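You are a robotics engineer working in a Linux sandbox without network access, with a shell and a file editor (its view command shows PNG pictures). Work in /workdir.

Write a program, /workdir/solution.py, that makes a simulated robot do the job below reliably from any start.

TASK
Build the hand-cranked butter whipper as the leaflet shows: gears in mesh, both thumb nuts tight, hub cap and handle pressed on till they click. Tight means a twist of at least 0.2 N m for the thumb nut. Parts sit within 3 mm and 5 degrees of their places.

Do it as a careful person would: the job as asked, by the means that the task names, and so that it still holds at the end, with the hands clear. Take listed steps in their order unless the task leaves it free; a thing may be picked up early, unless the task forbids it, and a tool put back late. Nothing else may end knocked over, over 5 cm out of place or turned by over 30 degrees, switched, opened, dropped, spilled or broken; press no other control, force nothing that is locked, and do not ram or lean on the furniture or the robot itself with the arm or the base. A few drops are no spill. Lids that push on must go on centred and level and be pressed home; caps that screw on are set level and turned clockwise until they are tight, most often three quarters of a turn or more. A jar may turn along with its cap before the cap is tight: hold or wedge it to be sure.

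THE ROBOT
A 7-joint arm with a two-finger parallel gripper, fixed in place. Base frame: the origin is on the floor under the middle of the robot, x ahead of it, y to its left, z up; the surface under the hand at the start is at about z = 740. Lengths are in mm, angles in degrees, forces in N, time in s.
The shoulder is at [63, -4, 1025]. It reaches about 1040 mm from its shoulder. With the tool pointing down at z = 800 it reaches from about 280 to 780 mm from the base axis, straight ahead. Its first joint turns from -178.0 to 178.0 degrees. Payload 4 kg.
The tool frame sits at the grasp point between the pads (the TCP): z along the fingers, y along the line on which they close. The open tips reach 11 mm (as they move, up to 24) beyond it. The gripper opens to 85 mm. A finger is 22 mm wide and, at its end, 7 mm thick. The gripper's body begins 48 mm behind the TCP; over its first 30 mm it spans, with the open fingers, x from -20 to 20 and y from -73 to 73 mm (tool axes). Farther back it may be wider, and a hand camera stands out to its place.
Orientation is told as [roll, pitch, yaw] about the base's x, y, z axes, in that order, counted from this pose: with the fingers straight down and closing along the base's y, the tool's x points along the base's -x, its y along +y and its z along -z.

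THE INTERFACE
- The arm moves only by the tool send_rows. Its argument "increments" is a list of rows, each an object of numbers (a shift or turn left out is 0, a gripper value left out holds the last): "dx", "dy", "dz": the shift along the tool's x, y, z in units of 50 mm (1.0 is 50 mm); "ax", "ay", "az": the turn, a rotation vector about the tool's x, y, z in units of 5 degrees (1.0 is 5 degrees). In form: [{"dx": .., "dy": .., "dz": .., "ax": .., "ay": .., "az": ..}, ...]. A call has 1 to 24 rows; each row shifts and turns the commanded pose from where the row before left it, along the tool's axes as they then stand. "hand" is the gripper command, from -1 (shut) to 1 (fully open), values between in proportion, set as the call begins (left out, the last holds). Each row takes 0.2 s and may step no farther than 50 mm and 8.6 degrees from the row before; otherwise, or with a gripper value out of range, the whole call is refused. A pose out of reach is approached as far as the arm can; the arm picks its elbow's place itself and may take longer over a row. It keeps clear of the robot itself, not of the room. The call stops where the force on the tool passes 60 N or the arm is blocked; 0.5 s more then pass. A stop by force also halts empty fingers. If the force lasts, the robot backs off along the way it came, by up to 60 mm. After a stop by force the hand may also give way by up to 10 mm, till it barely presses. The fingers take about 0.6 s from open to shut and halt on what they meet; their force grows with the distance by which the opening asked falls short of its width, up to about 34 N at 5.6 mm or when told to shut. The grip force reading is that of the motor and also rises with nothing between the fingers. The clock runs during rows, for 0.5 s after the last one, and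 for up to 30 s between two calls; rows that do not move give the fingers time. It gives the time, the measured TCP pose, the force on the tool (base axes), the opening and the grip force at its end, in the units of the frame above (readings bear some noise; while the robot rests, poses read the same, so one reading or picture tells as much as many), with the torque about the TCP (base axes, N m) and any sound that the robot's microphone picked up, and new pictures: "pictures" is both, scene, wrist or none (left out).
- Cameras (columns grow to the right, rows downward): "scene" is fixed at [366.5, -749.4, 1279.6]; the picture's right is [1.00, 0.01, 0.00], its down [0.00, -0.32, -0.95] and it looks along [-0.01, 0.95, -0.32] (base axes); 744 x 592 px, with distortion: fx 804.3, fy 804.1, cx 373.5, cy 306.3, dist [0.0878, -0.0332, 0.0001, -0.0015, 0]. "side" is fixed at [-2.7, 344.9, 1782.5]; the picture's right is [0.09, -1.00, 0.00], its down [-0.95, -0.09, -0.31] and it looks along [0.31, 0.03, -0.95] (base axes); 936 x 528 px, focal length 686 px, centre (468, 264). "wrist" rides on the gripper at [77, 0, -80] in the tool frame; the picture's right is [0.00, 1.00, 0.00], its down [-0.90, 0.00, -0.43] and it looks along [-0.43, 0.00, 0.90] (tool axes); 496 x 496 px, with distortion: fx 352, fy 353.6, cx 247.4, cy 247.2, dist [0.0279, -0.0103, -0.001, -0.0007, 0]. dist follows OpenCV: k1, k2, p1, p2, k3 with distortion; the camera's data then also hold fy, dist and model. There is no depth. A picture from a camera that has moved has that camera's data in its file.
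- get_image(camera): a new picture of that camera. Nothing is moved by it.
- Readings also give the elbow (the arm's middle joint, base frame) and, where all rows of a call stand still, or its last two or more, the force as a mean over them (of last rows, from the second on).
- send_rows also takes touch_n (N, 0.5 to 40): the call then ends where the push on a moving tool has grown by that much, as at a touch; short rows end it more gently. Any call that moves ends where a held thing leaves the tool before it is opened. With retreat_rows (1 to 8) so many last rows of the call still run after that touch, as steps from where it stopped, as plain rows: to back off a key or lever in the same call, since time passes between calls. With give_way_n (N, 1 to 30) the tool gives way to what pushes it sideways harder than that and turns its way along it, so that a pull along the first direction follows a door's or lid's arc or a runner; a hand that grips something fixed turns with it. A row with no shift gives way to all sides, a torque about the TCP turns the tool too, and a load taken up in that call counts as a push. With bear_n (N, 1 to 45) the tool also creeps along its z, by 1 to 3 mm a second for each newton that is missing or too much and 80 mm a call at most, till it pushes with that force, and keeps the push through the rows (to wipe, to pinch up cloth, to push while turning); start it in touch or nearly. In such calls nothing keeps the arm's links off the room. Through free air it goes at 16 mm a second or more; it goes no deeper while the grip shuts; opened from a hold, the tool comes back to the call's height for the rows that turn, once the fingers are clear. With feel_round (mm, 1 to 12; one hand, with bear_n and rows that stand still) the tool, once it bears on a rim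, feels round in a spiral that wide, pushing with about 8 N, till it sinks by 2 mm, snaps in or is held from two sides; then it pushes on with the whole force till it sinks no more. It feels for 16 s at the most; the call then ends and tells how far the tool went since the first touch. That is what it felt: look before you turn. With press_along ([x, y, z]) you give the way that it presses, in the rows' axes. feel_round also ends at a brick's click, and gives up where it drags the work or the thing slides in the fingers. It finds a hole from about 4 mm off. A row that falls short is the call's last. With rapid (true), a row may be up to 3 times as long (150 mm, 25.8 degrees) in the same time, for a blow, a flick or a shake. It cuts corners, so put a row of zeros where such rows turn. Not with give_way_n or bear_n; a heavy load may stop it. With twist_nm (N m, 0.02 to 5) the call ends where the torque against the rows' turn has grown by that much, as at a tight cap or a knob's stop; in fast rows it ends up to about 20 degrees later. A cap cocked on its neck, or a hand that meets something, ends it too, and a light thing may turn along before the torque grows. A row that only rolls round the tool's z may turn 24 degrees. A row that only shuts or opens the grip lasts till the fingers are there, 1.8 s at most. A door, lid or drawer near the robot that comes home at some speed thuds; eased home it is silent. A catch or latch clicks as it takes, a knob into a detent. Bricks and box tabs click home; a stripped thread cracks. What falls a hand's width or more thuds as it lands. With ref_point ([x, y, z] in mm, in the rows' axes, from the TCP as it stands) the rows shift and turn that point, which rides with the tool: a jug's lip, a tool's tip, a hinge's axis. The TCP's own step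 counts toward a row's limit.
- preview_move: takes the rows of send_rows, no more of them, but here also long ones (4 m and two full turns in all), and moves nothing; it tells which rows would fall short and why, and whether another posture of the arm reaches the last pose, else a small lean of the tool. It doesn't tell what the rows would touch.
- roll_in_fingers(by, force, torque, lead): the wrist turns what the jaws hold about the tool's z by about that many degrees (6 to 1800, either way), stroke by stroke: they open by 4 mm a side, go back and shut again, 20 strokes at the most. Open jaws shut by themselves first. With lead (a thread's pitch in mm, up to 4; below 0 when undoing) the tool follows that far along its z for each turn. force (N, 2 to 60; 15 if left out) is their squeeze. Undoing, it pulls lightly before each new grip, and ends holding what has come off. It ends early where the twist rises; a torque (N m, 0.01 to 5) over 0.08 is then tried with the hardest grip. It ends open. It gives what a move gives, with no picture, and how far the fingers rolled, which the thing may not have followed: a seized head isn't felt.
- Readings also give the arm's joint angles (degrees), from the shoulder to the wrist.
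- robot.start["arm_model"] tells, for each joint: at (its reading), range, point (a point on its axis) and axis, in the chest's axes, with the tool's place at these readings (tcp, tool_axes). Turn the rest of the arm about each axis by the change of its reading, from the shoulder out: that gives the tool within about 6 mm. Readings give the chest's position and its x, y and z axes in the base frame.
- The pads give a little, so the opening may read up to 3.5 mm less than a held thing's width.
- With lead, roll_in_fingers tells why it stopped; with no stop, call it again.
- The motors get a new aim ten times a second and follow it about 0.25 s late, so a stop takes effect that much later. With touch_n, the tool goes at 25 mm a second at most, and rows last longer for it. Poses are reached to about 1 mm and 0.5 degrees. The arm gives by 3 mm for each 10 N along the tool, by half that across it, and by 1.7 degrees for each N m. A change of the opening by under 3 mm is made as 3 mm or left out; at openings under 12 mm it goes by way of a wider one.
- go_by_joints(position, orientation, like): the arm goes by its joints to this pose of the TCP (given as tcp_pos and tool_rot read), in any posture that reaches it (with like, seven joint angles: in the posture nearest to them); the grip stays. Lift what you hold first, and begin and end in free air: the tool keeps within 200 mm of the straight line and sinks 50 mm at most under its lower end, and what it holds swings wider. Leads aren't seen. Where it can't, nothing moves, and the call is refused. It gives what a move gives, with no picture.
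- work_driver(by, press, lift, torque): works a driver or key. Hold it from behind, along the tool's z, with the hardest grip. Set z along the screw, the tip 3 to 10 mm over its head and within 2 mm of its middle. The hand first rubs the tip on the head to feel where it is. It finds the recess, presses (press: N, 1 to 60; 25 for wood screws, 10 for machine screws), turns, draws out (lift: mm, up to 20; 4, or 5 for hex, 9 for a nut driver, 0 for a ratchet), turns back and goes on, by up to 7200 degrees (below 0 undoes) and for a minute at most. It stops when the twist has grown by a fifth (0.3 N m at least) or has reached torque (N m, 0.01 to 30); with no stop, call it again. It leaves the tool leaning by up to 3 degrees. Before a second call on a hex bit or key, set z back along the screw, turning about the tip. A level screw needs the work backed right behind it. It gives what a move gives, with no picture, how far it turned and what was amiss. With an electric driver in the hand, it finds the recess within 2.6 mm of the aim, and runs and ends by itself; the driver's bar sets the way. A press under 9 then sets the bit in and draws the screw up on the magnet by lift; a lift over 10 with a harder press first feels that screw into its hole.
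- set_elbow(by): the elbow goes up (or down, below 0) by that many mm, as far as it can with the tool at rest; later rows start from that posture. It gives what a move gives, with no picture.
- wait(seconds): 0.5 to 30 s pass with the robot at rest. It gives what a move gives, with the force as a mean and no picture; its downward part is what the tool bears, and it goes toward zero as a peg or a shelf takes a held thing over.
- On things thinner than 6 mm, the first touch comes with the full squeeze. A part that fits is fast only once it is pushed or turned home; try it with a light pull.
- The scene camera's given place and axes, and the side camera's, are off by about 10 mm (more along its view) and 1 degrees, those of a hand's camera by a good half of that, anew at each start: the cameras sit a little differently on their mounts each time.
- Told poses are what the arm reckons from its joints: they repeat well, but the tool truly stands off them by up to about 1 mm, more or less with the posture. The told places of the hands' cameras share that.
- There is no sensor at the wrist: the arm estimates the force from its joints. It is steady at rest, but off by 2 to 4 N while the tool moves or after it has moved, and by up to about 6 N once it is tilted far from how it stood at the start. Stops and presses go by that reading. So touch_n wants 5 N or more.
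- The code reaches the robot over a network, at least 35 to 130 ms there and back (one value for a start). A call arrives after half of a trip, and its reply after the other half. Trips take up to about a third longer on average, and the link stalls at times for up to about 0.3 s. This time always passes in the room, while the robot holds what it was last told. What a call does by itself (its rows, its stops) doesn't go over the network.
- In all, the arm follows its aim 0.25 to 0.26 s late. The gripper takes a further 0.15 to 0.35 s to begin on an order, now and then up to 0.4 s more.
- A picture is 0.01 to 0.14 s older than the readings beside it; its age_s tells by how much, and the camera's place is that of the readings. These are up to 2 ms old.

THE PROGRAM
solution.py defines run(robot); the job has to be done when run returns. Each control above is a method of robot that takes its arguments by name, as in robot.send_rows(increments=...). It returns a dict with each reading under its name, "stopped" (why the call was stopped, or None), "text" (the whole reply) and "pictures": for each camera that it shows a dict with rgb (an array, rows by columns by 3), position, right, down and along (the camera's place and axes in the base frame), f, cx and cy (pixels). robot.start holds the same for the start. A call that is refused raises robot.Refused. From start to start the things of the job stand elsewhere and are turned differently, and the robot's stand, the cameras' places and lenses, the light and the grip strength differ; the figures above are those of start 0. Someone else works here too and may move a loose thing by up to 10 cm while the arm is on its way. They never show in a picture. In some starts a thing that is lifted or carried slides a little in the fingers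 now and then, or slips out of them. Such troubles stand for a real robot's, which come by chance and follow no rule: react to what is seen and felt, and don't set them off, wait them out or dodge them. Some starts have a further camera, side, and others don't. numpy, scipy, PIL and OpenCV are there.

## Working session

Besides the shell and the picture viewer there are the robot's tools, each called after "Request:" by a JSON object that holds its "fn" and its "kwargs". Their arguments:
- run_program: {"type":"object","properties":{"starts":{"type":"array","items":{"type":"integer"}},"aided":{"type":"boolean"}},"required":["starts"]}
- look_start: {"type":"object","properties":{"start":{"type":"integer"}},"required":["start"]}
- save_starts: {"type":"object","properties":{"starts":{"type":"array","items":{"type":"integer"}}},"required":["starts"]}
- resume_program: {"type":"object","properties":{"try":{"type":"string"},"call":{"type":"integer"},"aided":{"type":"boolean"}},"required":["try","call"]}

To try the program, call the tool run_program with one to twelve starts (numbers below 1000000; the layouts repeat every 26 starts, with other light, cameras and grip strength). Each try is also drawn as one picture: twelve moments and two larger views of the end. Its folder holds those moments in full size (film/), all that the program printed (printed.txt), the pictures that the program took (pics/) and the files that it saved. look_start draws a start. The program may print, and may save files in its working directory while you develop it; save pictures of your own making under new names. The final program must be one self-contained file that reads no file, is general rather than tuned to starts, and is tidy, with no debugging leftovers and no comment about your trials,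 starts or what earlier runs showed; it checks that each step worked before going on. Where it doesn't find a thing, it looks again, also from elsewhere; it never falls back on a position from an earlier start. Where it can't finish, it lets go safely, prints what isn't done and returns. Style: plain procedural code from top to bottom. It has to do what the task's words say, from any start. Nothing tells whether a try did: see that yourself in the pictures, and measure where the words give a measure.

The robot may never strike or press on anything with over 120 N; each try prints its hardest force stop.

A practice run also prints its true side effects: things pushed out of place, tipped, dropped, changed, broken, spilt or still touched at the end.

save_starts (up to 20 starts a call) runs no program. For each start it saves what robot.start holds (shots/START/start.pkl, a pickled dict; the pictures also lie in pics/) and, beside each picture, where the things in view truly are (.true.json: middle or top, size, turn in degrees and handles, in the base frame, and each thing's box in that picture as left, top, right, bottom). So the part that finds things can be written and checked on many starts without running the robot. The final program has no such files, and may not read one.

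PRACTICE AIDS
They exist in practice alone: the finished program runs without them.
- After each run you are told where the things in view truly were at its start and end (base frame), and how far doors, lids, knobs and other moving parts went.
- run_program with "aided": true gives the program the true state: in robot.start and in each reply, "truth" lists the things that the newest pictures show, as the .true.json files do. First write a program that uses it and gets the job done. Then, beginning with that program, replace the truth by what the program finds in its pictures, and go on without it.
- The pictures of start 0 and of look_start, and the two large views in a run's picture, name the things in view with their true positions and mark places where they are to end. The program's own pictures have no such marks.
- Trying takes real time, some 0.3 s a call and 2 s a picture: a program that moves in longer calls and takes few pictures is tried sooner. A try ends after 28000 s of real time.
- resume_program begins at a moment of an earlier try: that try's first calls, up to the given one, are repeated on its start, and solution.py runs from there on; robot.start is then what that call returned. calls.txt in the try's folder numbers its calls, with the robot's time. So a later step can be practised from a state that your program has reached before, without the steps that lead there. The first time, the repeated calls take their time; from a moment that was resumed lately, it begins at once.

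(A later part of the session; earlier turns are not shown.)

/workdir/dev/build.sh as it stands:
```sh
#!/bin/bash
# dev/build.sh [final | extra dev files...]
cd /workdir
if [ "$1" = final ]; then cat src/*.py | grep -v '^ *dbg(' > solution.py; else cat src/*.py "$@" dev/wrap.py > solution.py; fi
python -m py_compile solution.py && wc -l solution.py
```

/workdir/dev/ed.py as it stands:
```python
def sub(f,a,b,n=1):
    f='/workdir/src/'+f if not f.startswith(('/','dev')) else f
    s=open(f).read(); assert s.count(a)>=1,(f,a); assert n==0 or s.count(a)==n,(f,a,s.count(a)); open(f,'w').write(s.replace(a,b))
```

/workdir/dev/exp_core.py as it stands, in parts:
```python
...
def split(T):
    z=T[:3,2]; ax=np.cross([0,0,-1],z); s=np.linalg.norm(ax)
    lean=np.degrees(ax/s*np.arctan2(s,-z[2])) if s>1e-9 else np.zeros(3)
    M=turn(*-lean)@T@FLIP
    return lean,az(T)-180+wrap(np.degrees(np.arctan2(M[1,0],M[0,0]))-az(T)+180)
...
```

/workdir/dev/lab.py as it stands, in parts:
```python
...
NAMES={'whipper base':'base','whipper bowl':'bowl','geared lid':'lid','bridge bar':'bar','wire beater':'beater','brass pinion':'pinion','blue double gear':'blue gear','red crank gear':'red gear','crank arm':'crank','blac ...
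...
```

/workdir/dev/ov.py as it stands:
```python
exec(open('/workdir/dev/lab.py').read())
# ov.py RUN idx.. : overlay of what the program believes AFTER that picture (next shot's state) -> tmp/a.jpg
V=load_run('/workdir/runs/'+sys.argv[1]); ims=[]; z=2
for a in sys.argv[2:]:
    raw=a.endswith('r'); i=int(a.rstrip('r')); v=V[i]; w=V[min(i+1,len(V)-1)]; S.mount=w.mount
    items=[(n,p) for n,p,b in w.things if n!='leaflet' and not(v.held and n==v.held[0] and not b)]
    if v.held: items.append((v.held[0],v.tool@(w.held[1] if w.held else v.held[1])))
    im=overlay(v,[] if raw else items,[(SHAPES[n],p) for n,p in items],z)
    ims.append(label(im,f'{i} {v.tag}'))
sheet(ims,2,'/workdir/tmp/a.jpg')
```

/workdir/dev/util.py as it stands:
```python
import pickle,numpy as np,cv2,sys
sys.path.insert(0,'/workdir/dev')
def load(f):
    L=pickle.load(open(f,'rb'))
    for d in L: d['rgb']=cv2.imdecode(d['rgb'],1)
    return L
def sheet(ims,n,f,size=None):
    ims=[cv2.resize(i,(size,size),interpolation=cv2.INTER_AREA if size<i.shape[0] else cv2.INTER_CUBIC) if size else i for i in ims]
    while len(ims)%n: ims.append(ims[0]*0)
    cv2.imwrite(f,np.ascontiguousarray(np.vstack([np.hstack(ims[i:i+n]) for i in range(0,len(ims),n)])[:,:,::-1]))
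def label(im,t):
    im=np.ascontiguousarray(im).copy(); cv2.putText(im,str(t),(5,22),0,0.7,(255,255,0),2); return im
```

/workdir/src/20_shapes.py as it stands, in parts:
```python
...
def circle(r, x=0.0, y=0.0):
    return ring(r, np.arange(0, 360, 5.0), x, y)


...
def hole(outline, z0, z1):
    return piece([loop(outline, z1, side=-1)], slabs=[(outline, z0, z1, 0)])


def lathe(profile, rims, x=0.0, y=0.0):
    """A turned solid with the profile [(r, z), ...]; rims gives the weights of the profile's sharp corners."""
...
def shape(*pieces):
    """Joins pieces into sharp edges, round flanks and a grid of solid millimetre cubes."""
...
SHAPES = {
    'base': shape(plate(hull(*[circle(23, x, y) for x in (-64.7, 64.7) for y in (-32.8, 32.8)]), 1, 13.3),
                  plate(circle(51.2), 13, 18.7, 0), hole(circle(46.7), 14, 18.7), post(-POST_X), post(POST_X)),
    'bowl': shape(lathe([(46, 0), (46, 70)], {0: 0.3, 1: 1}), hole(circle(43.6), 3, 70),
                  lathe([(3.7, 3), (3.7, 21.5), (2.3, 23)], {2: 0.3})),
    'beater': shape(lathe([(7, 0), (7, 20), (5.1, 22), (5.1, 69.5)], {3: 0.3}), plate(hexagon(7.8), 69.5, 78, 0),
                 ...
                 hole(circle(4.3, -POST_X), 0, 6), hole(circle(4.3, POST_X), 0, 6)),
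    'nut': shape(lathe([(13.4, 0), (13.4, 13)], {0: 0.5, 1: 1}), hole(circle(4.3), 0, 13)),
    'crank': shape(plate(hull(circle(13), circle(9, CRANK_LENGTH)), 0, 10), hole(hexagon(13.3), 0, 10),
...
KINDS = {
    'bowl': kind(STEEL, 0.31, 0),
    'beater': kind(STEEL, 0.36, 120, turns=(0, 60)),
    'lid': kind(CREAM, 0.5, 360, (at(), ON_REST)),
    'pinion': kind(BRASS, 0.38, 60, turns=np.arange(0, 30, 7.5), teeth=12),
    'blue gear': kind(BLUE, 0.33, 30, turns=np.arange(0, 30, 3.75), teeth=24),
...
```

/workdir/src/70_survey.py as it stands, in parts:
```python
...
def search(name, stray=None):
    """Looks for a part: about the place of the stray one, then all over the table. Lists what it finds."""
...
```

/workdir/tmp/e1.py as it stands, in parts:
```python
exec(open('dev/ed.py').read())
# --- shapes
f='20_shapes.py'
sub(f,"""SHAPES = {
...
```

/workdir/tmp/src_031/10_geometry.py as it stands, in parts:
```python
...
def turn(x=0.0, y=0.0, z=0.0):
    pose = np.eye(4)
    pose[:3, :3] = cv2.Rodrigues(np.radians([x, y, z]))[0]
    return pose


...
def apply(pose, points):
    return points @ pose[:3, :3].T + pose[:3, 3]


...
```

```bash
cd /workdir; cat > tmp/d1.py <<'EOF'
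import sys,pickle,re,numpy as np
exec(open('/workdir/dev/lab.py').read())
INV={v:k for k,v in NAMES.items()}
for r in sys.argv[1:]:
    L=pickle.load(open(r+'/shots.pkl','rb')); log=open(r+'/log.txt').read().split('\n')
    for i,l in enumerate(log):
        m=re.search(r'DROP (.*) (\d+/\d+) from (\[.*?\]) tilt (\S+) shot (\d+)',l)
        if not m: continue
        n,k=m.group(1),int(m.group(5)); base=[p for a,p,b in L[k]['things'] if a=='base'][0]
        known=[p for a,p,b in L[k]['things'] if a==n]
        seen=None
        for s in L[k:k+4]:
            for t in s['truth'] or []:
                if t['name']==INV[n] and (len(known)==1 or min(norm(np.array(t['centre'])[:2]-p[:2,3]) for p in known)>3) and seen is None: seen=(apply(inv(base),np.array(t['centre'])).round(),t.get('tilt',0))
        nxt=[x for x in log[i+1:i+8] if 'found again' in x]
        print(r[9:],n,m.group(2),m.group(3),'tilt',m.group(4),'->',seen,'OK' if nxt else 'FAIL')
EOF
python tmp/d1.py runs/038*
```

```text
start150 cap 13/22 [142.5  19.1 142.3] tilt 0.6 -> (array([123.,   7.,   6.]), 0) OK
start150 cap 3/15 [123.7   7.7 103.2] tilt 0.43 -> (array([123.,  13.,   6.]), 0) OK
start150 cap 7/15 [122.8  12.  174.3] tilt 0.54 -> (array([250.,  -2.,   6.]), 0) OK
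start150 handle 23/37 [ 70.6 -52.1 147.4] tilt 51.59 -> (array([139.,  28.,  13.]), 90) OK
start150 handle 23/42 [120.7  22.5 142.8] tilt 50.34 -> (array([ 115., -100.,   13.]), 90) OK
start150 handle 13/29 [106.7 -82.3 106.8] tilt 44.69 -> (array([ 96., -64.,  17.]), 0) OK
start151 red gear 4/15 [63.2 98.1 64.7] tilt 0.28 -> (array([63., 99., 27.]), 0) OK
start151 red gear 3/18 [63.9 99.4 63.1] tilt 0.2 -> (array([ 63., 101.,  27.]), 0) OK
start151 sleeve 2/21 [198.2   6.9  34.3] tilt 0.7 -> (array([162.,   5.,  13.]), 0) OK
start151 sleeve 16/20 [-22.2   1.5 168.4] tilt 0.36 -> (array([-46.,   1., 103.]), 0) FAIL
start152 crank 22/26 [ 40.9  44.4 171.1] tilt 0.18 -> (array([ 65., 100.,  12.]), 90) FAIL
start153 lid 16/22 [ -4.   47.7 111.2] tilt 0.18 -> (array([-10., 177.,  12.]), 152) FAIL
start154 bar 10/35 [-164.5  154.1   46.7] tilt 5.42 -> (array([-150.,  143.,    3.]), 0) OK
start154 bar 19/27 [-52.3  49.6 166.3] tilt 2.65 -> (array([  8., 133.,   3.]), 0) OK
start154 nut 11/17 [-76.7  68.  117.2] tilt 0.39 -> (array([-160.,  121.,    6.]), 180) OK
start154 nut 2/25 [ 43.9 319.4  34.3] tilt 1.07 -> (array([ 36., 296.,   6.]), 0) OK
start154 nut 2/22 [-161.5  119.2   34.6] tilt 0.9 -> (array([-132.,  104.,    6.]), 180) OK
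start154 nut 14/20 [-21.2  44.6 163.9] tilt 0.53 -> (array([ 25.,  29., 119.]), 175) FAIL
start155 bowl 11/27 [150.3  62.5  94. ] tilt 0.38 -> (array([177.,  21.,  35.]), 0) FAIL
start156 pinion 3/14 [-28.  109.8  75.1] tilt 0.45 -> (array([-29., 109.,   5.]), 0) OK
start156 pinion 4/14 [-28.9 109.1  99.3] tilt 0.46 -> (array([-19.,  70.,   5.]), 0) OK
start156 blue gear 13/18 [ 34.6  51.1 130. ] tilt 0.21 -> (array([  99.,  791., -714.]), 90) FAIL
start157 beater 7/16 [  8.2 113.2  60.1] tilt 0.4 -> (array([ 31., 188.,  24.]), 114) FAIL
```

```bash
cd /workdir
cat dev/resume.sh; ls runs/038_start154/state*; grep -n "STEP\|DROP\|found" runs/038_start154/log.txt | cut -c1-110 | tail -14; cat dev/lab.py
```

```text
#!/bin/bash
# dev/resume.sh RUN CALL [LAST_STEP]: dev build that goes on from the saved state
cd /workdir; dev/build.sh >/dev/null
python - "$@" >> solution.py <<'P'
import sys,base64,zlib
b=base64.b64encode(zlib.compress(open(f'runs/{sys.argv[1]}/state_{sys.argv[2]}.pkl','rb').read())).decode()
print(f'''
import base64, zlib
_k, _state = pickle.loads(zlib.decompress(base64.b64decode("{b}")))
STEPS[:] = STEPS[_k:{int(sys.argv[3])+1 if len(sys.argv)>3 else ''}]
def take_normal_posture(): DEV.n = {sys.argv[2]}
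def survey_table(): vars(S).update(_state)
''')
P
python -m py_compile solution.py && echo ok
runs/038_start154/state_100.pkl
runs/038_start154/state_112.pkl
runs/038_start154/state_151.pkl
runs/038_start154/state_191.pkl
runs/038_start154/state_21.pkl
runs/038_start154/state_33.pkl
runs/038_start154/state_44.pkl
runs/038_start154/state_56.pkl
runs/038_start154/state_67.pkl
runs/038_start154/state_78.pkl
runs/038_start154/state_89.pkl
94:112 ==== STEP 8 bar clock 318.6
99:120 DROP bar 10/35 from [-164.5  154.1   46.7] tilt 5.42 shot 62 truth [(array([-150.,  143.,    3.]), 0)]
102:126 found again bar [618.5 404.9 739.9] from [719.  337.4 786.6]
107:134 DROP bar 19/27 from [-52.3  49.6 166.3] tilt 2.65 shot 69 truth [(array([  8., 133.,   4.]), 1)]
110:140 found again bar [459.4 393.2 739.6] from [617.2 404.8 775.3]
122:151 ==== STEP 9 nut clock 413.6
128:159 DROP nut 11/17 from [-76.7  68.  117.2] tilt 0.39 shot 81 truth [(array([ 42., 320.,   6.]), 0), (arra
131:165 found again nut [624.2 428.6 739.6] from [567.3 359.1 775.6]
136:173 DROP nut 2/25 from [ 43.9 319.4  34.3] tilt 1.07 shot 88 truth [(array([ 36., 296.,   6.]), 0), (array
139:179 found again nut [453.9 229.9 739.9] from [449.3 204.4 774.9]
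150:191 ==== STEP 10 nut clock 503.0
156:199 DROP nut 2/22 from [-161.5  119.2   34.6] tilt 0.9 shot 100 truth [(array([-68.,   0., 136.]), 0), (ar
159:205 found again nut [593.9 440.9 739.7] from [626.3 429.7 774.4]
164:213 DROP nut 14/20 from [-21.2  44.6 163.9] tilt 0.53 shot 107 truth [(array([-68.,   0., 136.]), 0), (arr
import sys,glob,pickle,time; sys.path.insert(0,'/workdir/dev')
for f in sorted(glob.glob('/workdir/src/*.py')): exec(compile(open(f).read(),f,'exec'))
from util import sheet,label
np.set_printoptions(precision=2,suppress=True,linewidth=170)
def mkview(d):
    p=dict(d); p['rgb']=cv2.imdecode(d['rgb'],1)
    v=view_of(dict(pictures={'wrist':p},tcp_pos=d['tcp_pos'],tool_rot=d['tool_rot'],finger_gap=d['finger_gap'])); v.tag=d.get('tag'); v.truth=d.get('truth'); v.raw=p['rgb']; return v
def views(f):
    L=pickle.load(open(f,'rb'))
    if isinstance(L,dict): L=L['shots']
    return [mkview(d) for d in L]
def overlay(v,items,others=(),z=3,size=None,centre=None,fingers=False):
    im=cv2.resize(np.clip(255*(v.rgb/255)**0.8,0,255).astype(np.uint8),None,fx=z,fy=z,interpolation=cv2.INTER_CUBIC); allp=[]
    for form,pose in items:
        rows=visible_edges(v,SHAPES[form] if isinstance(form,str) else form,pose,others)
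        px=project(v,apply(inv(camera_of(v))@pose,rows[:,:3])); allp.append(px)
        for p,w in zip(px,rows[:,9]): cv2.circle(im,tuple(np.round(((p+0.5)*z-0.5)*16).astype(int).tolist()),14,(0,255,255) if w>0.8 else (255,0,255),-1,cv2.LINE_AA,4)
    if fingers:
        u,w=np.meshgrid(np.arange(496),np.arange(496)); d=np.stack([(u-v.lens[0,2])/v.lens[0,0],(w-v.lens[1,2])/v.lens[1,1],u*0+1.],-1).reshape(-1,3)*400
        m=behind_fingers(v,apply(camera_of(v),d),0).reshape(496,496).astype(np.uint8)
        cv2.drawContours(im,cv2.findContours(cv2.resize(m,None,fx=z,fy=z),cv2.RETR_LIST,cv2.CHAIN_APPROX_NONE)[0],-1,(255,255,0),1)
    if size:
        allp=np.vstack(allp) if allp else np.zeros((0,2))
        c=(np.array(centre) if centre is not None else (allp.min(0)+allp.max(0))/2 if len(allp) else np.array([248,248]))*z
        im=cv2.getRectSubPix(im,(size,size),(float(round(c[0]))-.5,float(round(c[1]))-.5))
    return im
S.tried_in_vain=[]
NAMES={'whipper base':'base','whipper bowl':'bowl','geared lid':'lid','bridge bar':'bar','wire beater':'beater','brass pinion':'pinion','blue double gear':'blue gear','red crank gear':'red gear','crank arm':'crank','black spacer sleeve':'sleeve','thumb nut':'nut','black hub cap':'cap','wooden crank handle':'handle','whipper leaflet':'leaflet'}
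def true_pose(t):
    n=NAMES[t['name']]; c=t['centre']; z=c[2]-t['size'][2]/2
    if n=='handle' and t['tilt']>45: return at(c[0],c[1],c[2]-13,t['yaw'])@LYING['handle']
    if abs(z-740)<1: z=740
    P=at(c[0],c[1],z,t['yaw'])
    return P@at(-22) if n=='crank' else P@at(4,0) if n=='beater' else P
X0=nudge([1.7,-0.79,10.75,-0.61,-0.54,0.14])
def load_run(d):
    L=pickle.load(open(d+'/shots.pkl','rb')); V=[]
    for x in L:
        v=mkview(x); v.tool=x['tool']; v.mount=x['mount']; v.held=x['held']; v.things=x['things']; v.joints=x['joint angles']; V.append(v)
    return V
def truths(V):
    T=[]
    for v in V:
        for t in v.truth or []:
            if t['name'] in NAMES and not any(o['name']==t['name'] and o['centre']==t['centre'] for o in T): T.append(t)
    return [(NAMES[t['name']],true_pose(t)@at(0,-90*(t['name']=='whipper leaflet'))) for t in T]
def dbg(*a): pass
S.shunned=[]
def calib(A):
    S.mount=np.eye(4); S.calibrated=False; S.things=[]; views=A[14:19]; base=spot_base(views)
    base = fit_mount(views, base, [6, 6, 6, 0.6, 0.6, 0.6, 8, 8, 0, 4], (16, 12, 10, 8, 6, 5))
    for used in (views, A[:19], A[:19]): base = fit_mount(used, base)
    S.calibrated=True
    return base,min(agreement('base', base, [view]) for view in views)
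```

```bash
cd /workdir && sed -n 192,198p runs/038_start154/calls.txt; dev/resume.sh 038_start154 191 10
```

```text
192 498.4 s send_rows
193 499.6 s send_rows
194 501.3 s send_rows
195 503.0 s send_rows
196 507.8 s send_rows
197 509.1 s send_rows
198 512.1 s send_rows
ok
```

Request:
{"fn": "resume_program", "kwargs": {"try": "038_start154", "call": 195, "aided": true}}

```text
start 154: the program ran to its end; ended at 635 s after 52 calls; force stops 0; side effects: none; picture: runs/039_start154/film.png
truly, at the start (base frame, mm): whipper base middle [451.0, 526.0, 807.0], turned 7.0 degrees; whipper bowl middle [196.0, 548.0, 775.0], turned 44.0 degrees; geared lid middle [137.0, 687.0, 772.0], turned 55.0 degrees; bridge bar middle [720.0, 336.0, 755.0], turned 30.0 degrees; wire beater middle [290.0, 627.0, 780.0], turned -94.0 degrees; brass pinion middle [245.0, 445.0, 745.0], turned 51.0 degrees; blue double gear middle [574.0, 211.0, 751.0], turned -137.0 degrees; red crank gear middle [619.0, 440.0, 767.0], turned -20.0 degrees; crank arm middle [299.0, 756.0, 753.0], turned 33.0 degrees; black spacer sleeve middle [445.0, 331.0, 753.0], turned 101.0 degrees; black spacer sleeve middle [682.0, 400.0, 753.0], turned -34.0 degrees; thumb nut middle [451.0, 204.0, 746.0], turned -58.0 degrees; thumb nut middle [567.0, 358.0, 746.0], turned 100.0 degrees; black hub cap middle [566.0, 103.0, 746.0], turned 174.0 degrees; wooden crank handle middle [335.0, 420.0, 753.0], turned 45.0 degrees; copper onion dome middle [647.0, 117.0, 780.0], turned -45.0 degrees
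truly, at the end (base frame, mm): whipper base middle [451.0, 526.0, 807.0], turned 7.0 degrees; whipper bowl middle [451.0, 526.0, 789.0], turned 15.0 degrees; geared lid middle [451.0, 526.0, 844.0], turned -173.0 degrees; bridge bar middle [451.0, 526.0, 859.0], turned -173.0 degrees; wire beater middle [452.0, 530.0, 800.0], turned -105.0 degrees; brass pinion middle [451.0, 526.0, 835.0], turned 18.0 degrees; blue double gear middle [450.0, 491.0, 842.0], turned -96.0 degrees; red crank gear middle [428.0, 524.0, 870.0], turned 6.0 degrees; crank arm middle [299.0, 756.0, 753.0], turned 33.0 degrees; black spacer sleeve middle [519.0, 534.0, 843.0], turned 115.0 degrees; black spacer sleeve middle [383.0, 517.0, 843.0], turned 116.0 degrees; thumb nut middle [518.0, 535.0, 876.0], turned -39.0 degrees; thumb nut middle [383.0, 518.0, 869.0], turned 27.0 degrees; black hub cap middle [566.0, 103.0, 746.0], turned 174.0 degrees; wooden crank handle middle [335.0, 420.0, 753.0], turned 45.0 degrees; whipper leaflet middle [602.0, 708.0, 873.0], turned -45.0 degrees
nut: the fingers did not close on the nut
nut: the fingers did not close on the nut
nut: the fingers did not close on the nut
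nut: the fingers did not close on the nut
nut: the fingers did not close on the nut
nut: the fingers did not close on the nut
Stopped (no way with the nut). Not done: nut
calls 243 pics 11 real 761 clock 634.6
```

```bash
cd /workdir && cut -c1-170 runs/039_start154/log.txt | head -40; python - <<'EOF'
import pickle
L=pickle.load(open('runs/039_start154/shots.pkl','rb'))
for i,s in enumerate(L): print(i,[(t['centre'],t.get('tilt',0),t['yaw'],t['size']) for t in s['truth'] or [] if t['name']=='thumb nut'])
T=pickle.load(open('runs/039_start154/trace.pkl','rb'))
for t in T[10:24]: print(t['clock'],t['tcp_pos'],t['finger_gap'],t['grasp_force'])
EOF
python dev/ov.py 039_start154 1r 3 4 5r && python -c "
import cv2; a=cv2.imread('tmp/a.jpg'); cv2.imwrite('tmp/a.jpg',cv2.resize(a,None,fx=.7,fy=.7,interpolation=cv2.INTER_AREA))"
```

```text
191 ==== STEP 10 nut clock 503.0
191 nut plan 7.87 [624.7 428.9 812.6] lean 8.0 rolls -8.17 -15.06
192   confirm nut 0 0.68 [ 1.4  1.1 -0.2] 0.0
195   around 1 left -0.88 0.51 [ 0.8  0.4 -0.1] [-0.2  0.  -0. ]
197   grip 2 0.45 [ 0.1 -0.3 -0. ] [0.1 0.8 0. ] gap 26.9
198   grip 3 0.49 [ 0.1 -0.  -0. ] [0.  0.1 0. ] gap 26.9
198   whipper 0.57 [-0.1  0. ] -0.0 free 0.57 [-0.1  0.1] -0.02
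198   off [-0.6 -1.  30. ] [-0.1 -0.1 -0. ]
199   lowered 0 left 3.3 [0.4 0.7] [1.5, 3.9, -2.1]
200   grip 4 0.48 [-0.   0.1 -0. ] [ 0.   0.1 -0. ] gap 26.9
200   whipper 0.56 [-0.1 -0. ] -0.01 free 0.57 [-0.2 -0. ] -0.05
200   off [ 0.1 -0.3 10. ] [-0.1 -0.2 -0. ]
201   lowered 1 left 4.18 [ 0.2 -0.4] [0.5, 0.6, 0.4]
203   lowered 2 left 3.98 [-0.3  0.1] [0.9, 0.4, 0.5]
205   lowered 3 left -3.02 [-0.1 -0.1] [0.7, 0.7, -0.3]
208   whipper 5 0.67 [0.1 0.2 0. ] -0.01
208   seated 0.64 [ 1.3 -0.4 -4.1] 0.0
208   stroke plan (np.float64(32.166345859268006), np.float64(0.0), np.float64(119.99999999999997), 180)
211 TROUBLE nut the fingers did not close on the nut
214   whipper 6 0.64 [-0.1  0.   0. ] -0.18
214   stroke plan (np.float64(32.235936278594934), np.float64(0.0), np.float64(120.00000000000001), 180)
217 TROUBLE nut the fingers did not close on the nut
220   whipper 7 0.64 [-0.1 -0.1  0. ] 0.15
220   stroke plan (np.float64(32.185213924813496), np.float64(0.0), np.float64(119.99999999999997), 180)
223 TROUBLE nut the fingers did not close on the nut
226   whipper 8 0.64 [0.  0.1 0. ] -0.1
226   stroke plan (np.float64(32.22113740361396), np.float64(0.0), np.float64(119.99999999999997), 180)
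229 TROUBLE nut the fingers did not close on the nut
232   whipper 9 0.64 [-0.1 -0.1  0. ] 0.03
232   stroke plan (np.float64(32.21219850598303), np.float64(1.7075472840133443e-06), np.float64(119.99999999999999), 180)
235 TROUBLE nut the fingers did not close on the nut
238   whipper 10 0.64 [-0.  0.  0.] -0.03
238   stroke plan (np.float64(32.222559126563766), np.float64(0.0), np.float64(119.99999999999997), 180)
241 TROUBLE nut the fingers did not close on the nut
0 [([518.0, 535.0, 876.0], 0, -39.0, [27.0, 27.0, 13.0]), ([625.0, 428.0, 746.0], 180, 8.0, [27.0, 27.0, 13.0])]
1 [([518.0, 535.0, 876.0], 0, -39.0, [27.0, 27.0, 13.0]), ([625.0, 428.0, 746.0], 180, 8.0, [27.0, 27.0, 13.0])]
2 [([518.0, 535.0, 876.0], 0, -39.0, [27.0, 27.0, 13.0]), ([625.0, 428.0, 781.0], 180, 8.0, [27.0, 27.0, 13.0])]
3 [([518.0, 535.0, 876.0], 0, -39.0, [27.0, 27.0, 13.0]), ([382.0, 515.0, 907.0], 179, 23.0, [27.0, 27.0, 13.0])]
4 [([518.0, 535.0, 876.0], 0, -39.0, [27.0, 27.0, 13.0]), ([383.0, 516.0, 887.0], 179, 23.0, [27.0, 27.0, 13.0])]
5 [([518.0, 535.0, 876.0], 0, -39.0, [27.0, 27.0, 13.0]), ([383.0, 517.0, 869.0], 180, 26.0, [27.0, 27.0, 13.0])]
6 [([518.0, 535.0, 876.0], 0, -39.0, [27.0, 27.0, 13.0]), ([384.0, 518.0, 869.0], 180, 25.0, [27.0, 27.0, 13.0])]
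7 [([518.0, 535.0, 876.0], 0, -39.0, [27.0, 27.0, 13.0]), ([383.0, 517.0, 869.0], 180, 25.0, [27.0, 27.0, 13.0])]
8 [([518.0, 535.0, 876.0], 0, -39.0, [27.0, 27.0, 13.0]), ([384.0, 517.0, 869.0], 180, 25.0, [27.0, 27.0, 13.0])]
9 [([518.0, 535.0, 876.0], 0, -39.0, [27.0, 27.0, 13.0]), ([384.0, 518.0, 869.0], 180, 25.0, [27.0, 27.0, 13.0])]
10 [([518.0, 535.0, 876.0], 0, -39.0, [27.0, 27.0, 13.0]), ([384.0, 518.0, 869.0], 180, 25.0, [27.0, 27.0, 13.0])]
527.0 [383.7, 516.9, 901.7] 26.9 31.5
527.9 [383.5, 517.3, 905.7] 26.9 30.6
529.5 [383.2, 516.6, 901.5] 26.9 31.1
530.3 [383.2, 516.0, 905.7] 26.9 30.8
531.8 [384.1, 518.1, 894.5] 26.9 30.3
533.0 [384.0, 518.1, 894.9] 32.5 0.1
534.7 [384.1, 517.3, 962.7] 32.5 0.1
536.3 [433.1, 502.0, 965.0] 85.2 0.1
542.6 [385.4, 517.9, 909.2] 36.0 0.2
544.0 [385.5, 518.1, 896.4] 36.0 0.2
545.3 [385.4, 517.9, 896.6] 16.0 30.3
546.8 [385.4, 518.0, 896.6] 21.9 0.1
548.5 [385.5, 517.4, 962.2] 21.9 0.0
553.4 [433.3, 501.7, 965.9] 85.2 0.1
```

View /workdir/tmp/a.jpg

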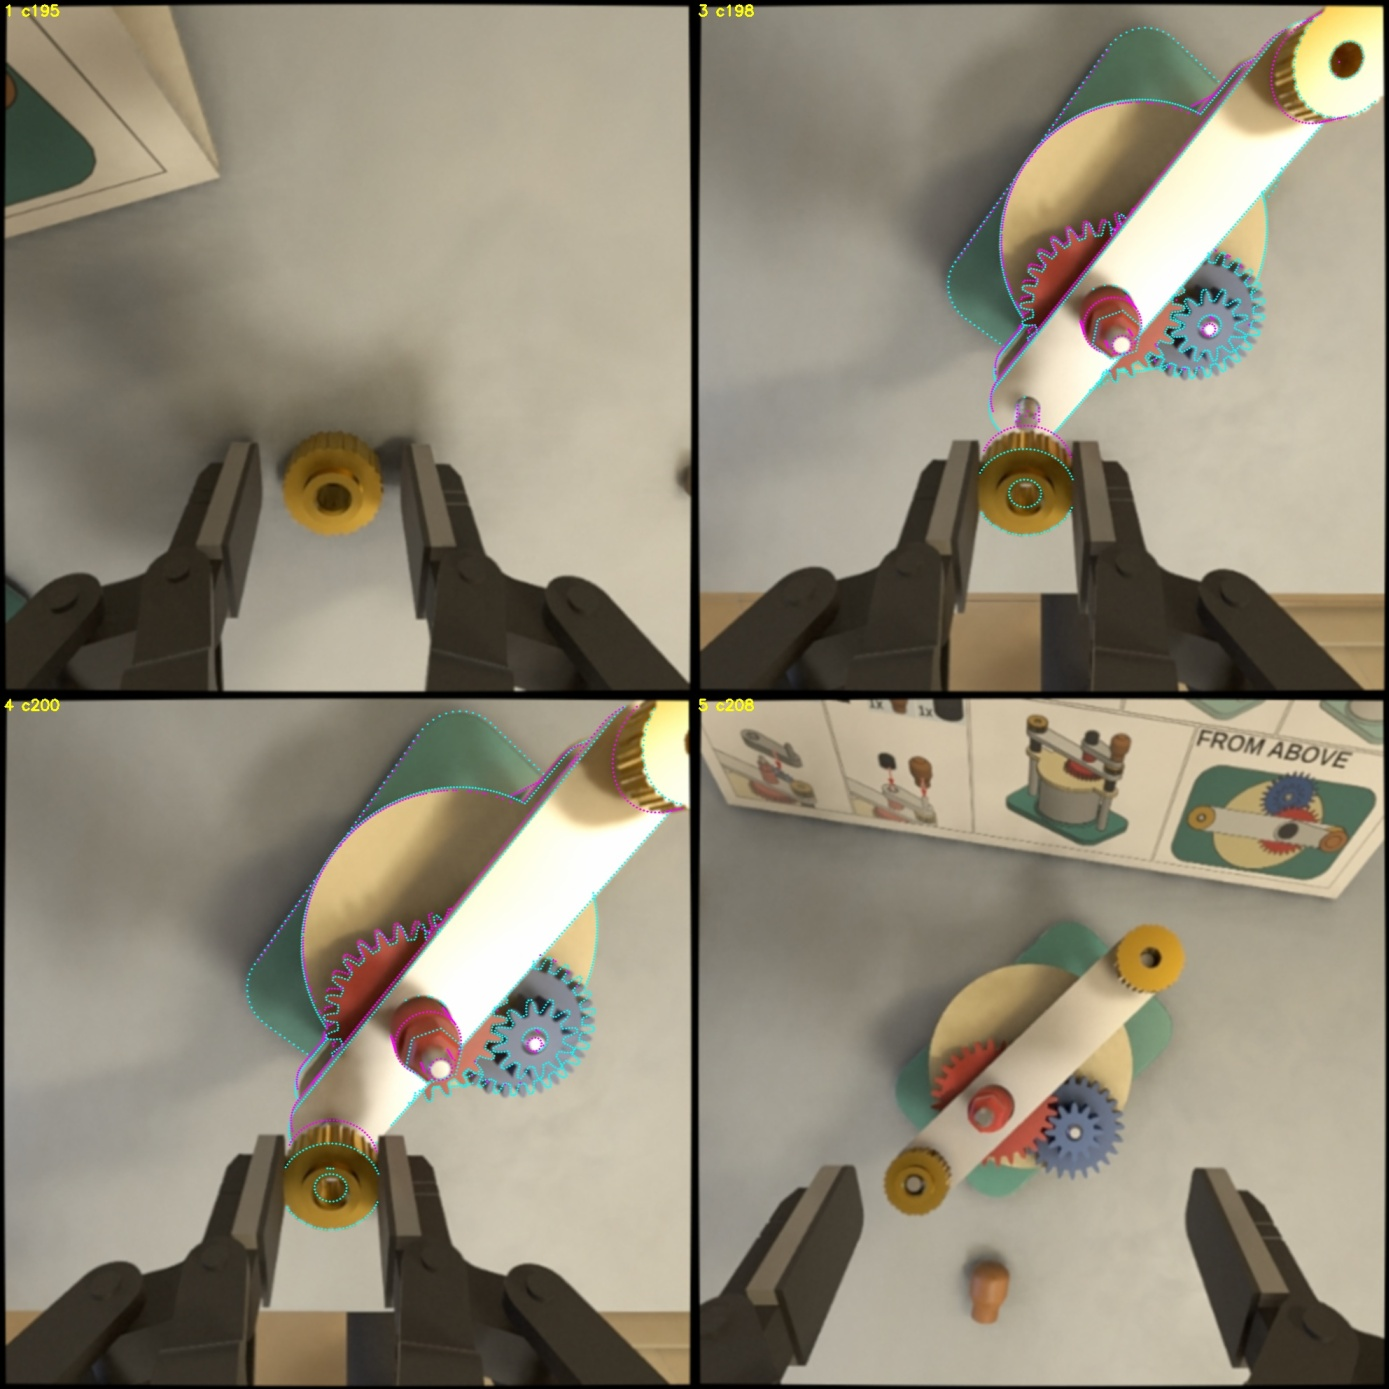

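```bash
cd /workdir && cp -r src tmp/src_035 && python - <<'EOF'
exec(open('dev/ed.py').read())
sub('20_shapes.py',"'nut': shape(lathe([(13.4, 0), (13.4, 13)], {0: 0.5, 1: 1}), hole(circle(4.3), 0, 13)),","'nut': shape(lathe([(8, 0), (8, 3), (13.4, 3), (13.4, 13)], {0: 1, 2: 0.7, 3: 1}), hole(circle(4.3), 0, 13)),")
EOF
cat > tmp/st.py <<'EOF'
exec(open('/workdir/dev/lab.py').read())
from scipy.spatial import ConvexHull
from scipy.ndimage import minimum_filter
rng=np.random.default_rng(0)
for n in ['bowl','beater','lid','pinion','blue gear','red gear','nut','crank','cap','handle']:
    f=SHAPES[n]; c=(np.argwhere(f.solid)+f.low+.5).mean(0)
    pts=np.vstack([f.edges[:,:3],f.skin]); pts=pts[ConvexHull(pts).vertices]-c
    T,A=np.meshgrid(np.arange(0,180.1,1),np.arange(0,360,2.),indexing='ij')
    # pose = turn(y=T) @ turn(z=A): world down in part frame
    d=np.stack([np.sin(np.radians(T))*np.cos(np.radians(A)),-np.sin(np.radians(T))*np.sin(np.radians(A)),-np.cos(np.radians(T))],-1)
    H=(d@pts.T).max(-1)
    res={}
    for _ in range(600):
        i=int(np.degrees(np.arccos(rng.uniform(-1,1)))); j=rng.integers(180)
        while True:
            nb=[(min(max(i+a,0),180),(j+b)%180) for a in (-3,-1,0,1,3) for b in (-2,-1,0,1,2)]
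            k=min(nb,key=lambda q:H[q])
            if H[k]>=H[i,j]-1e-9: break
            i,j=k
        per=KINDS[n].period if n in('beater','lid','crank') else 1
        key=(int(round(i/4)*4),0 if i in(0,180) else int(round((2*j%per)/10)*10))
        res.setdefault(key,[]).append((i,2*j%per,H[i,j]))
    print(n,'com',c,[(np.round(np.mean(v,0),1).tolist(),round(len(v)/6)) for k,v in sorted(res.items()) if len(v)>8])
EOF
python tmp/st.py
```

```text
bowl com [-0.02  0.08 25.69] [([0.0, 0.0, 25.7], 27), ([90.0, 0.0, 46.0], 59), ([180.0, 0.0, 44.3], 14)]
beater com [ 0.    0.   32.73] [([0.0, 71.9, 32.2], 15), ([113.0, 8.0, 21.7], 42), ([113.0, 112.0, 21.7], 42)]
lid com [1.23 0.66 4.02] [([0.0, 165.3, 4.0], 43), ([90.0, 304.0, 50.8], 2), ([142.0, 316.0, 39.3], 10), ([152.0, 126.0, 27.2], 24), ([161.0, 194.0, 27.9], 14), ([180.0, 184.5, 36.0], 4)]
pinion com [0. 0. 5.] [([0.0, 0.0, 5.0], 34), ([90.0, 0.0, 13.4], 36), ([180.0, 0.0, 5.0], 29)]
blue gear com [0.   0.   7.58] [([0.0, 0.0, 7.6], 37), ([90.0, 0.0, 25.3], 19), ([133.0, 0.0, 20.3], 11), ([134.0, 0.0, 20.3], 22), ([180.0, 0.0, 15.4], 12)]
red gear com [ 0.    0.   10.87] [([0.0, 0.0, 10.9], 36), ([121.0, 0.0, 24.7], 64)]
nut com [-0.02 -0.05  7.48] [([0.0, 0.0, 7.5], 33), ([90.0, 0.0, 13.4], 36), ([180.0, 0.0, 5.5], 30)]
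crank com [24.54 -0.01  5.68] [([0.0, 163.2, 5.7], 39), ([90.0, 86.0, 11.3], 21), ([90.0, 274.0, 11.3], 21), ([151.0, 112.0, 14.5], 2), ([158.0, 126.0, 14.3], 2), ([158.0, 234.0, 14.3], 2), ([180.0, 165.7, 20.3], 4)]
cap com [0.   0.   6.31] [([0.0, 0.0, 6.3], 24), ([90.0, 0.0, 10.0], 45), ([180.0, 0.0, 6.2], 31)]
handle com [ 0.    0.   19.05] [([0.0, 0.0, 19.1], 6), ([76.0, 0.0, 13.3], 36), ([90.0, 0.0, 13.0], 44), ([132.0, 0.0, 16.5], 7), ([151.0, 0.0, 17.1], 2), ([180.0, 0.0, 15.4], 6)]
```

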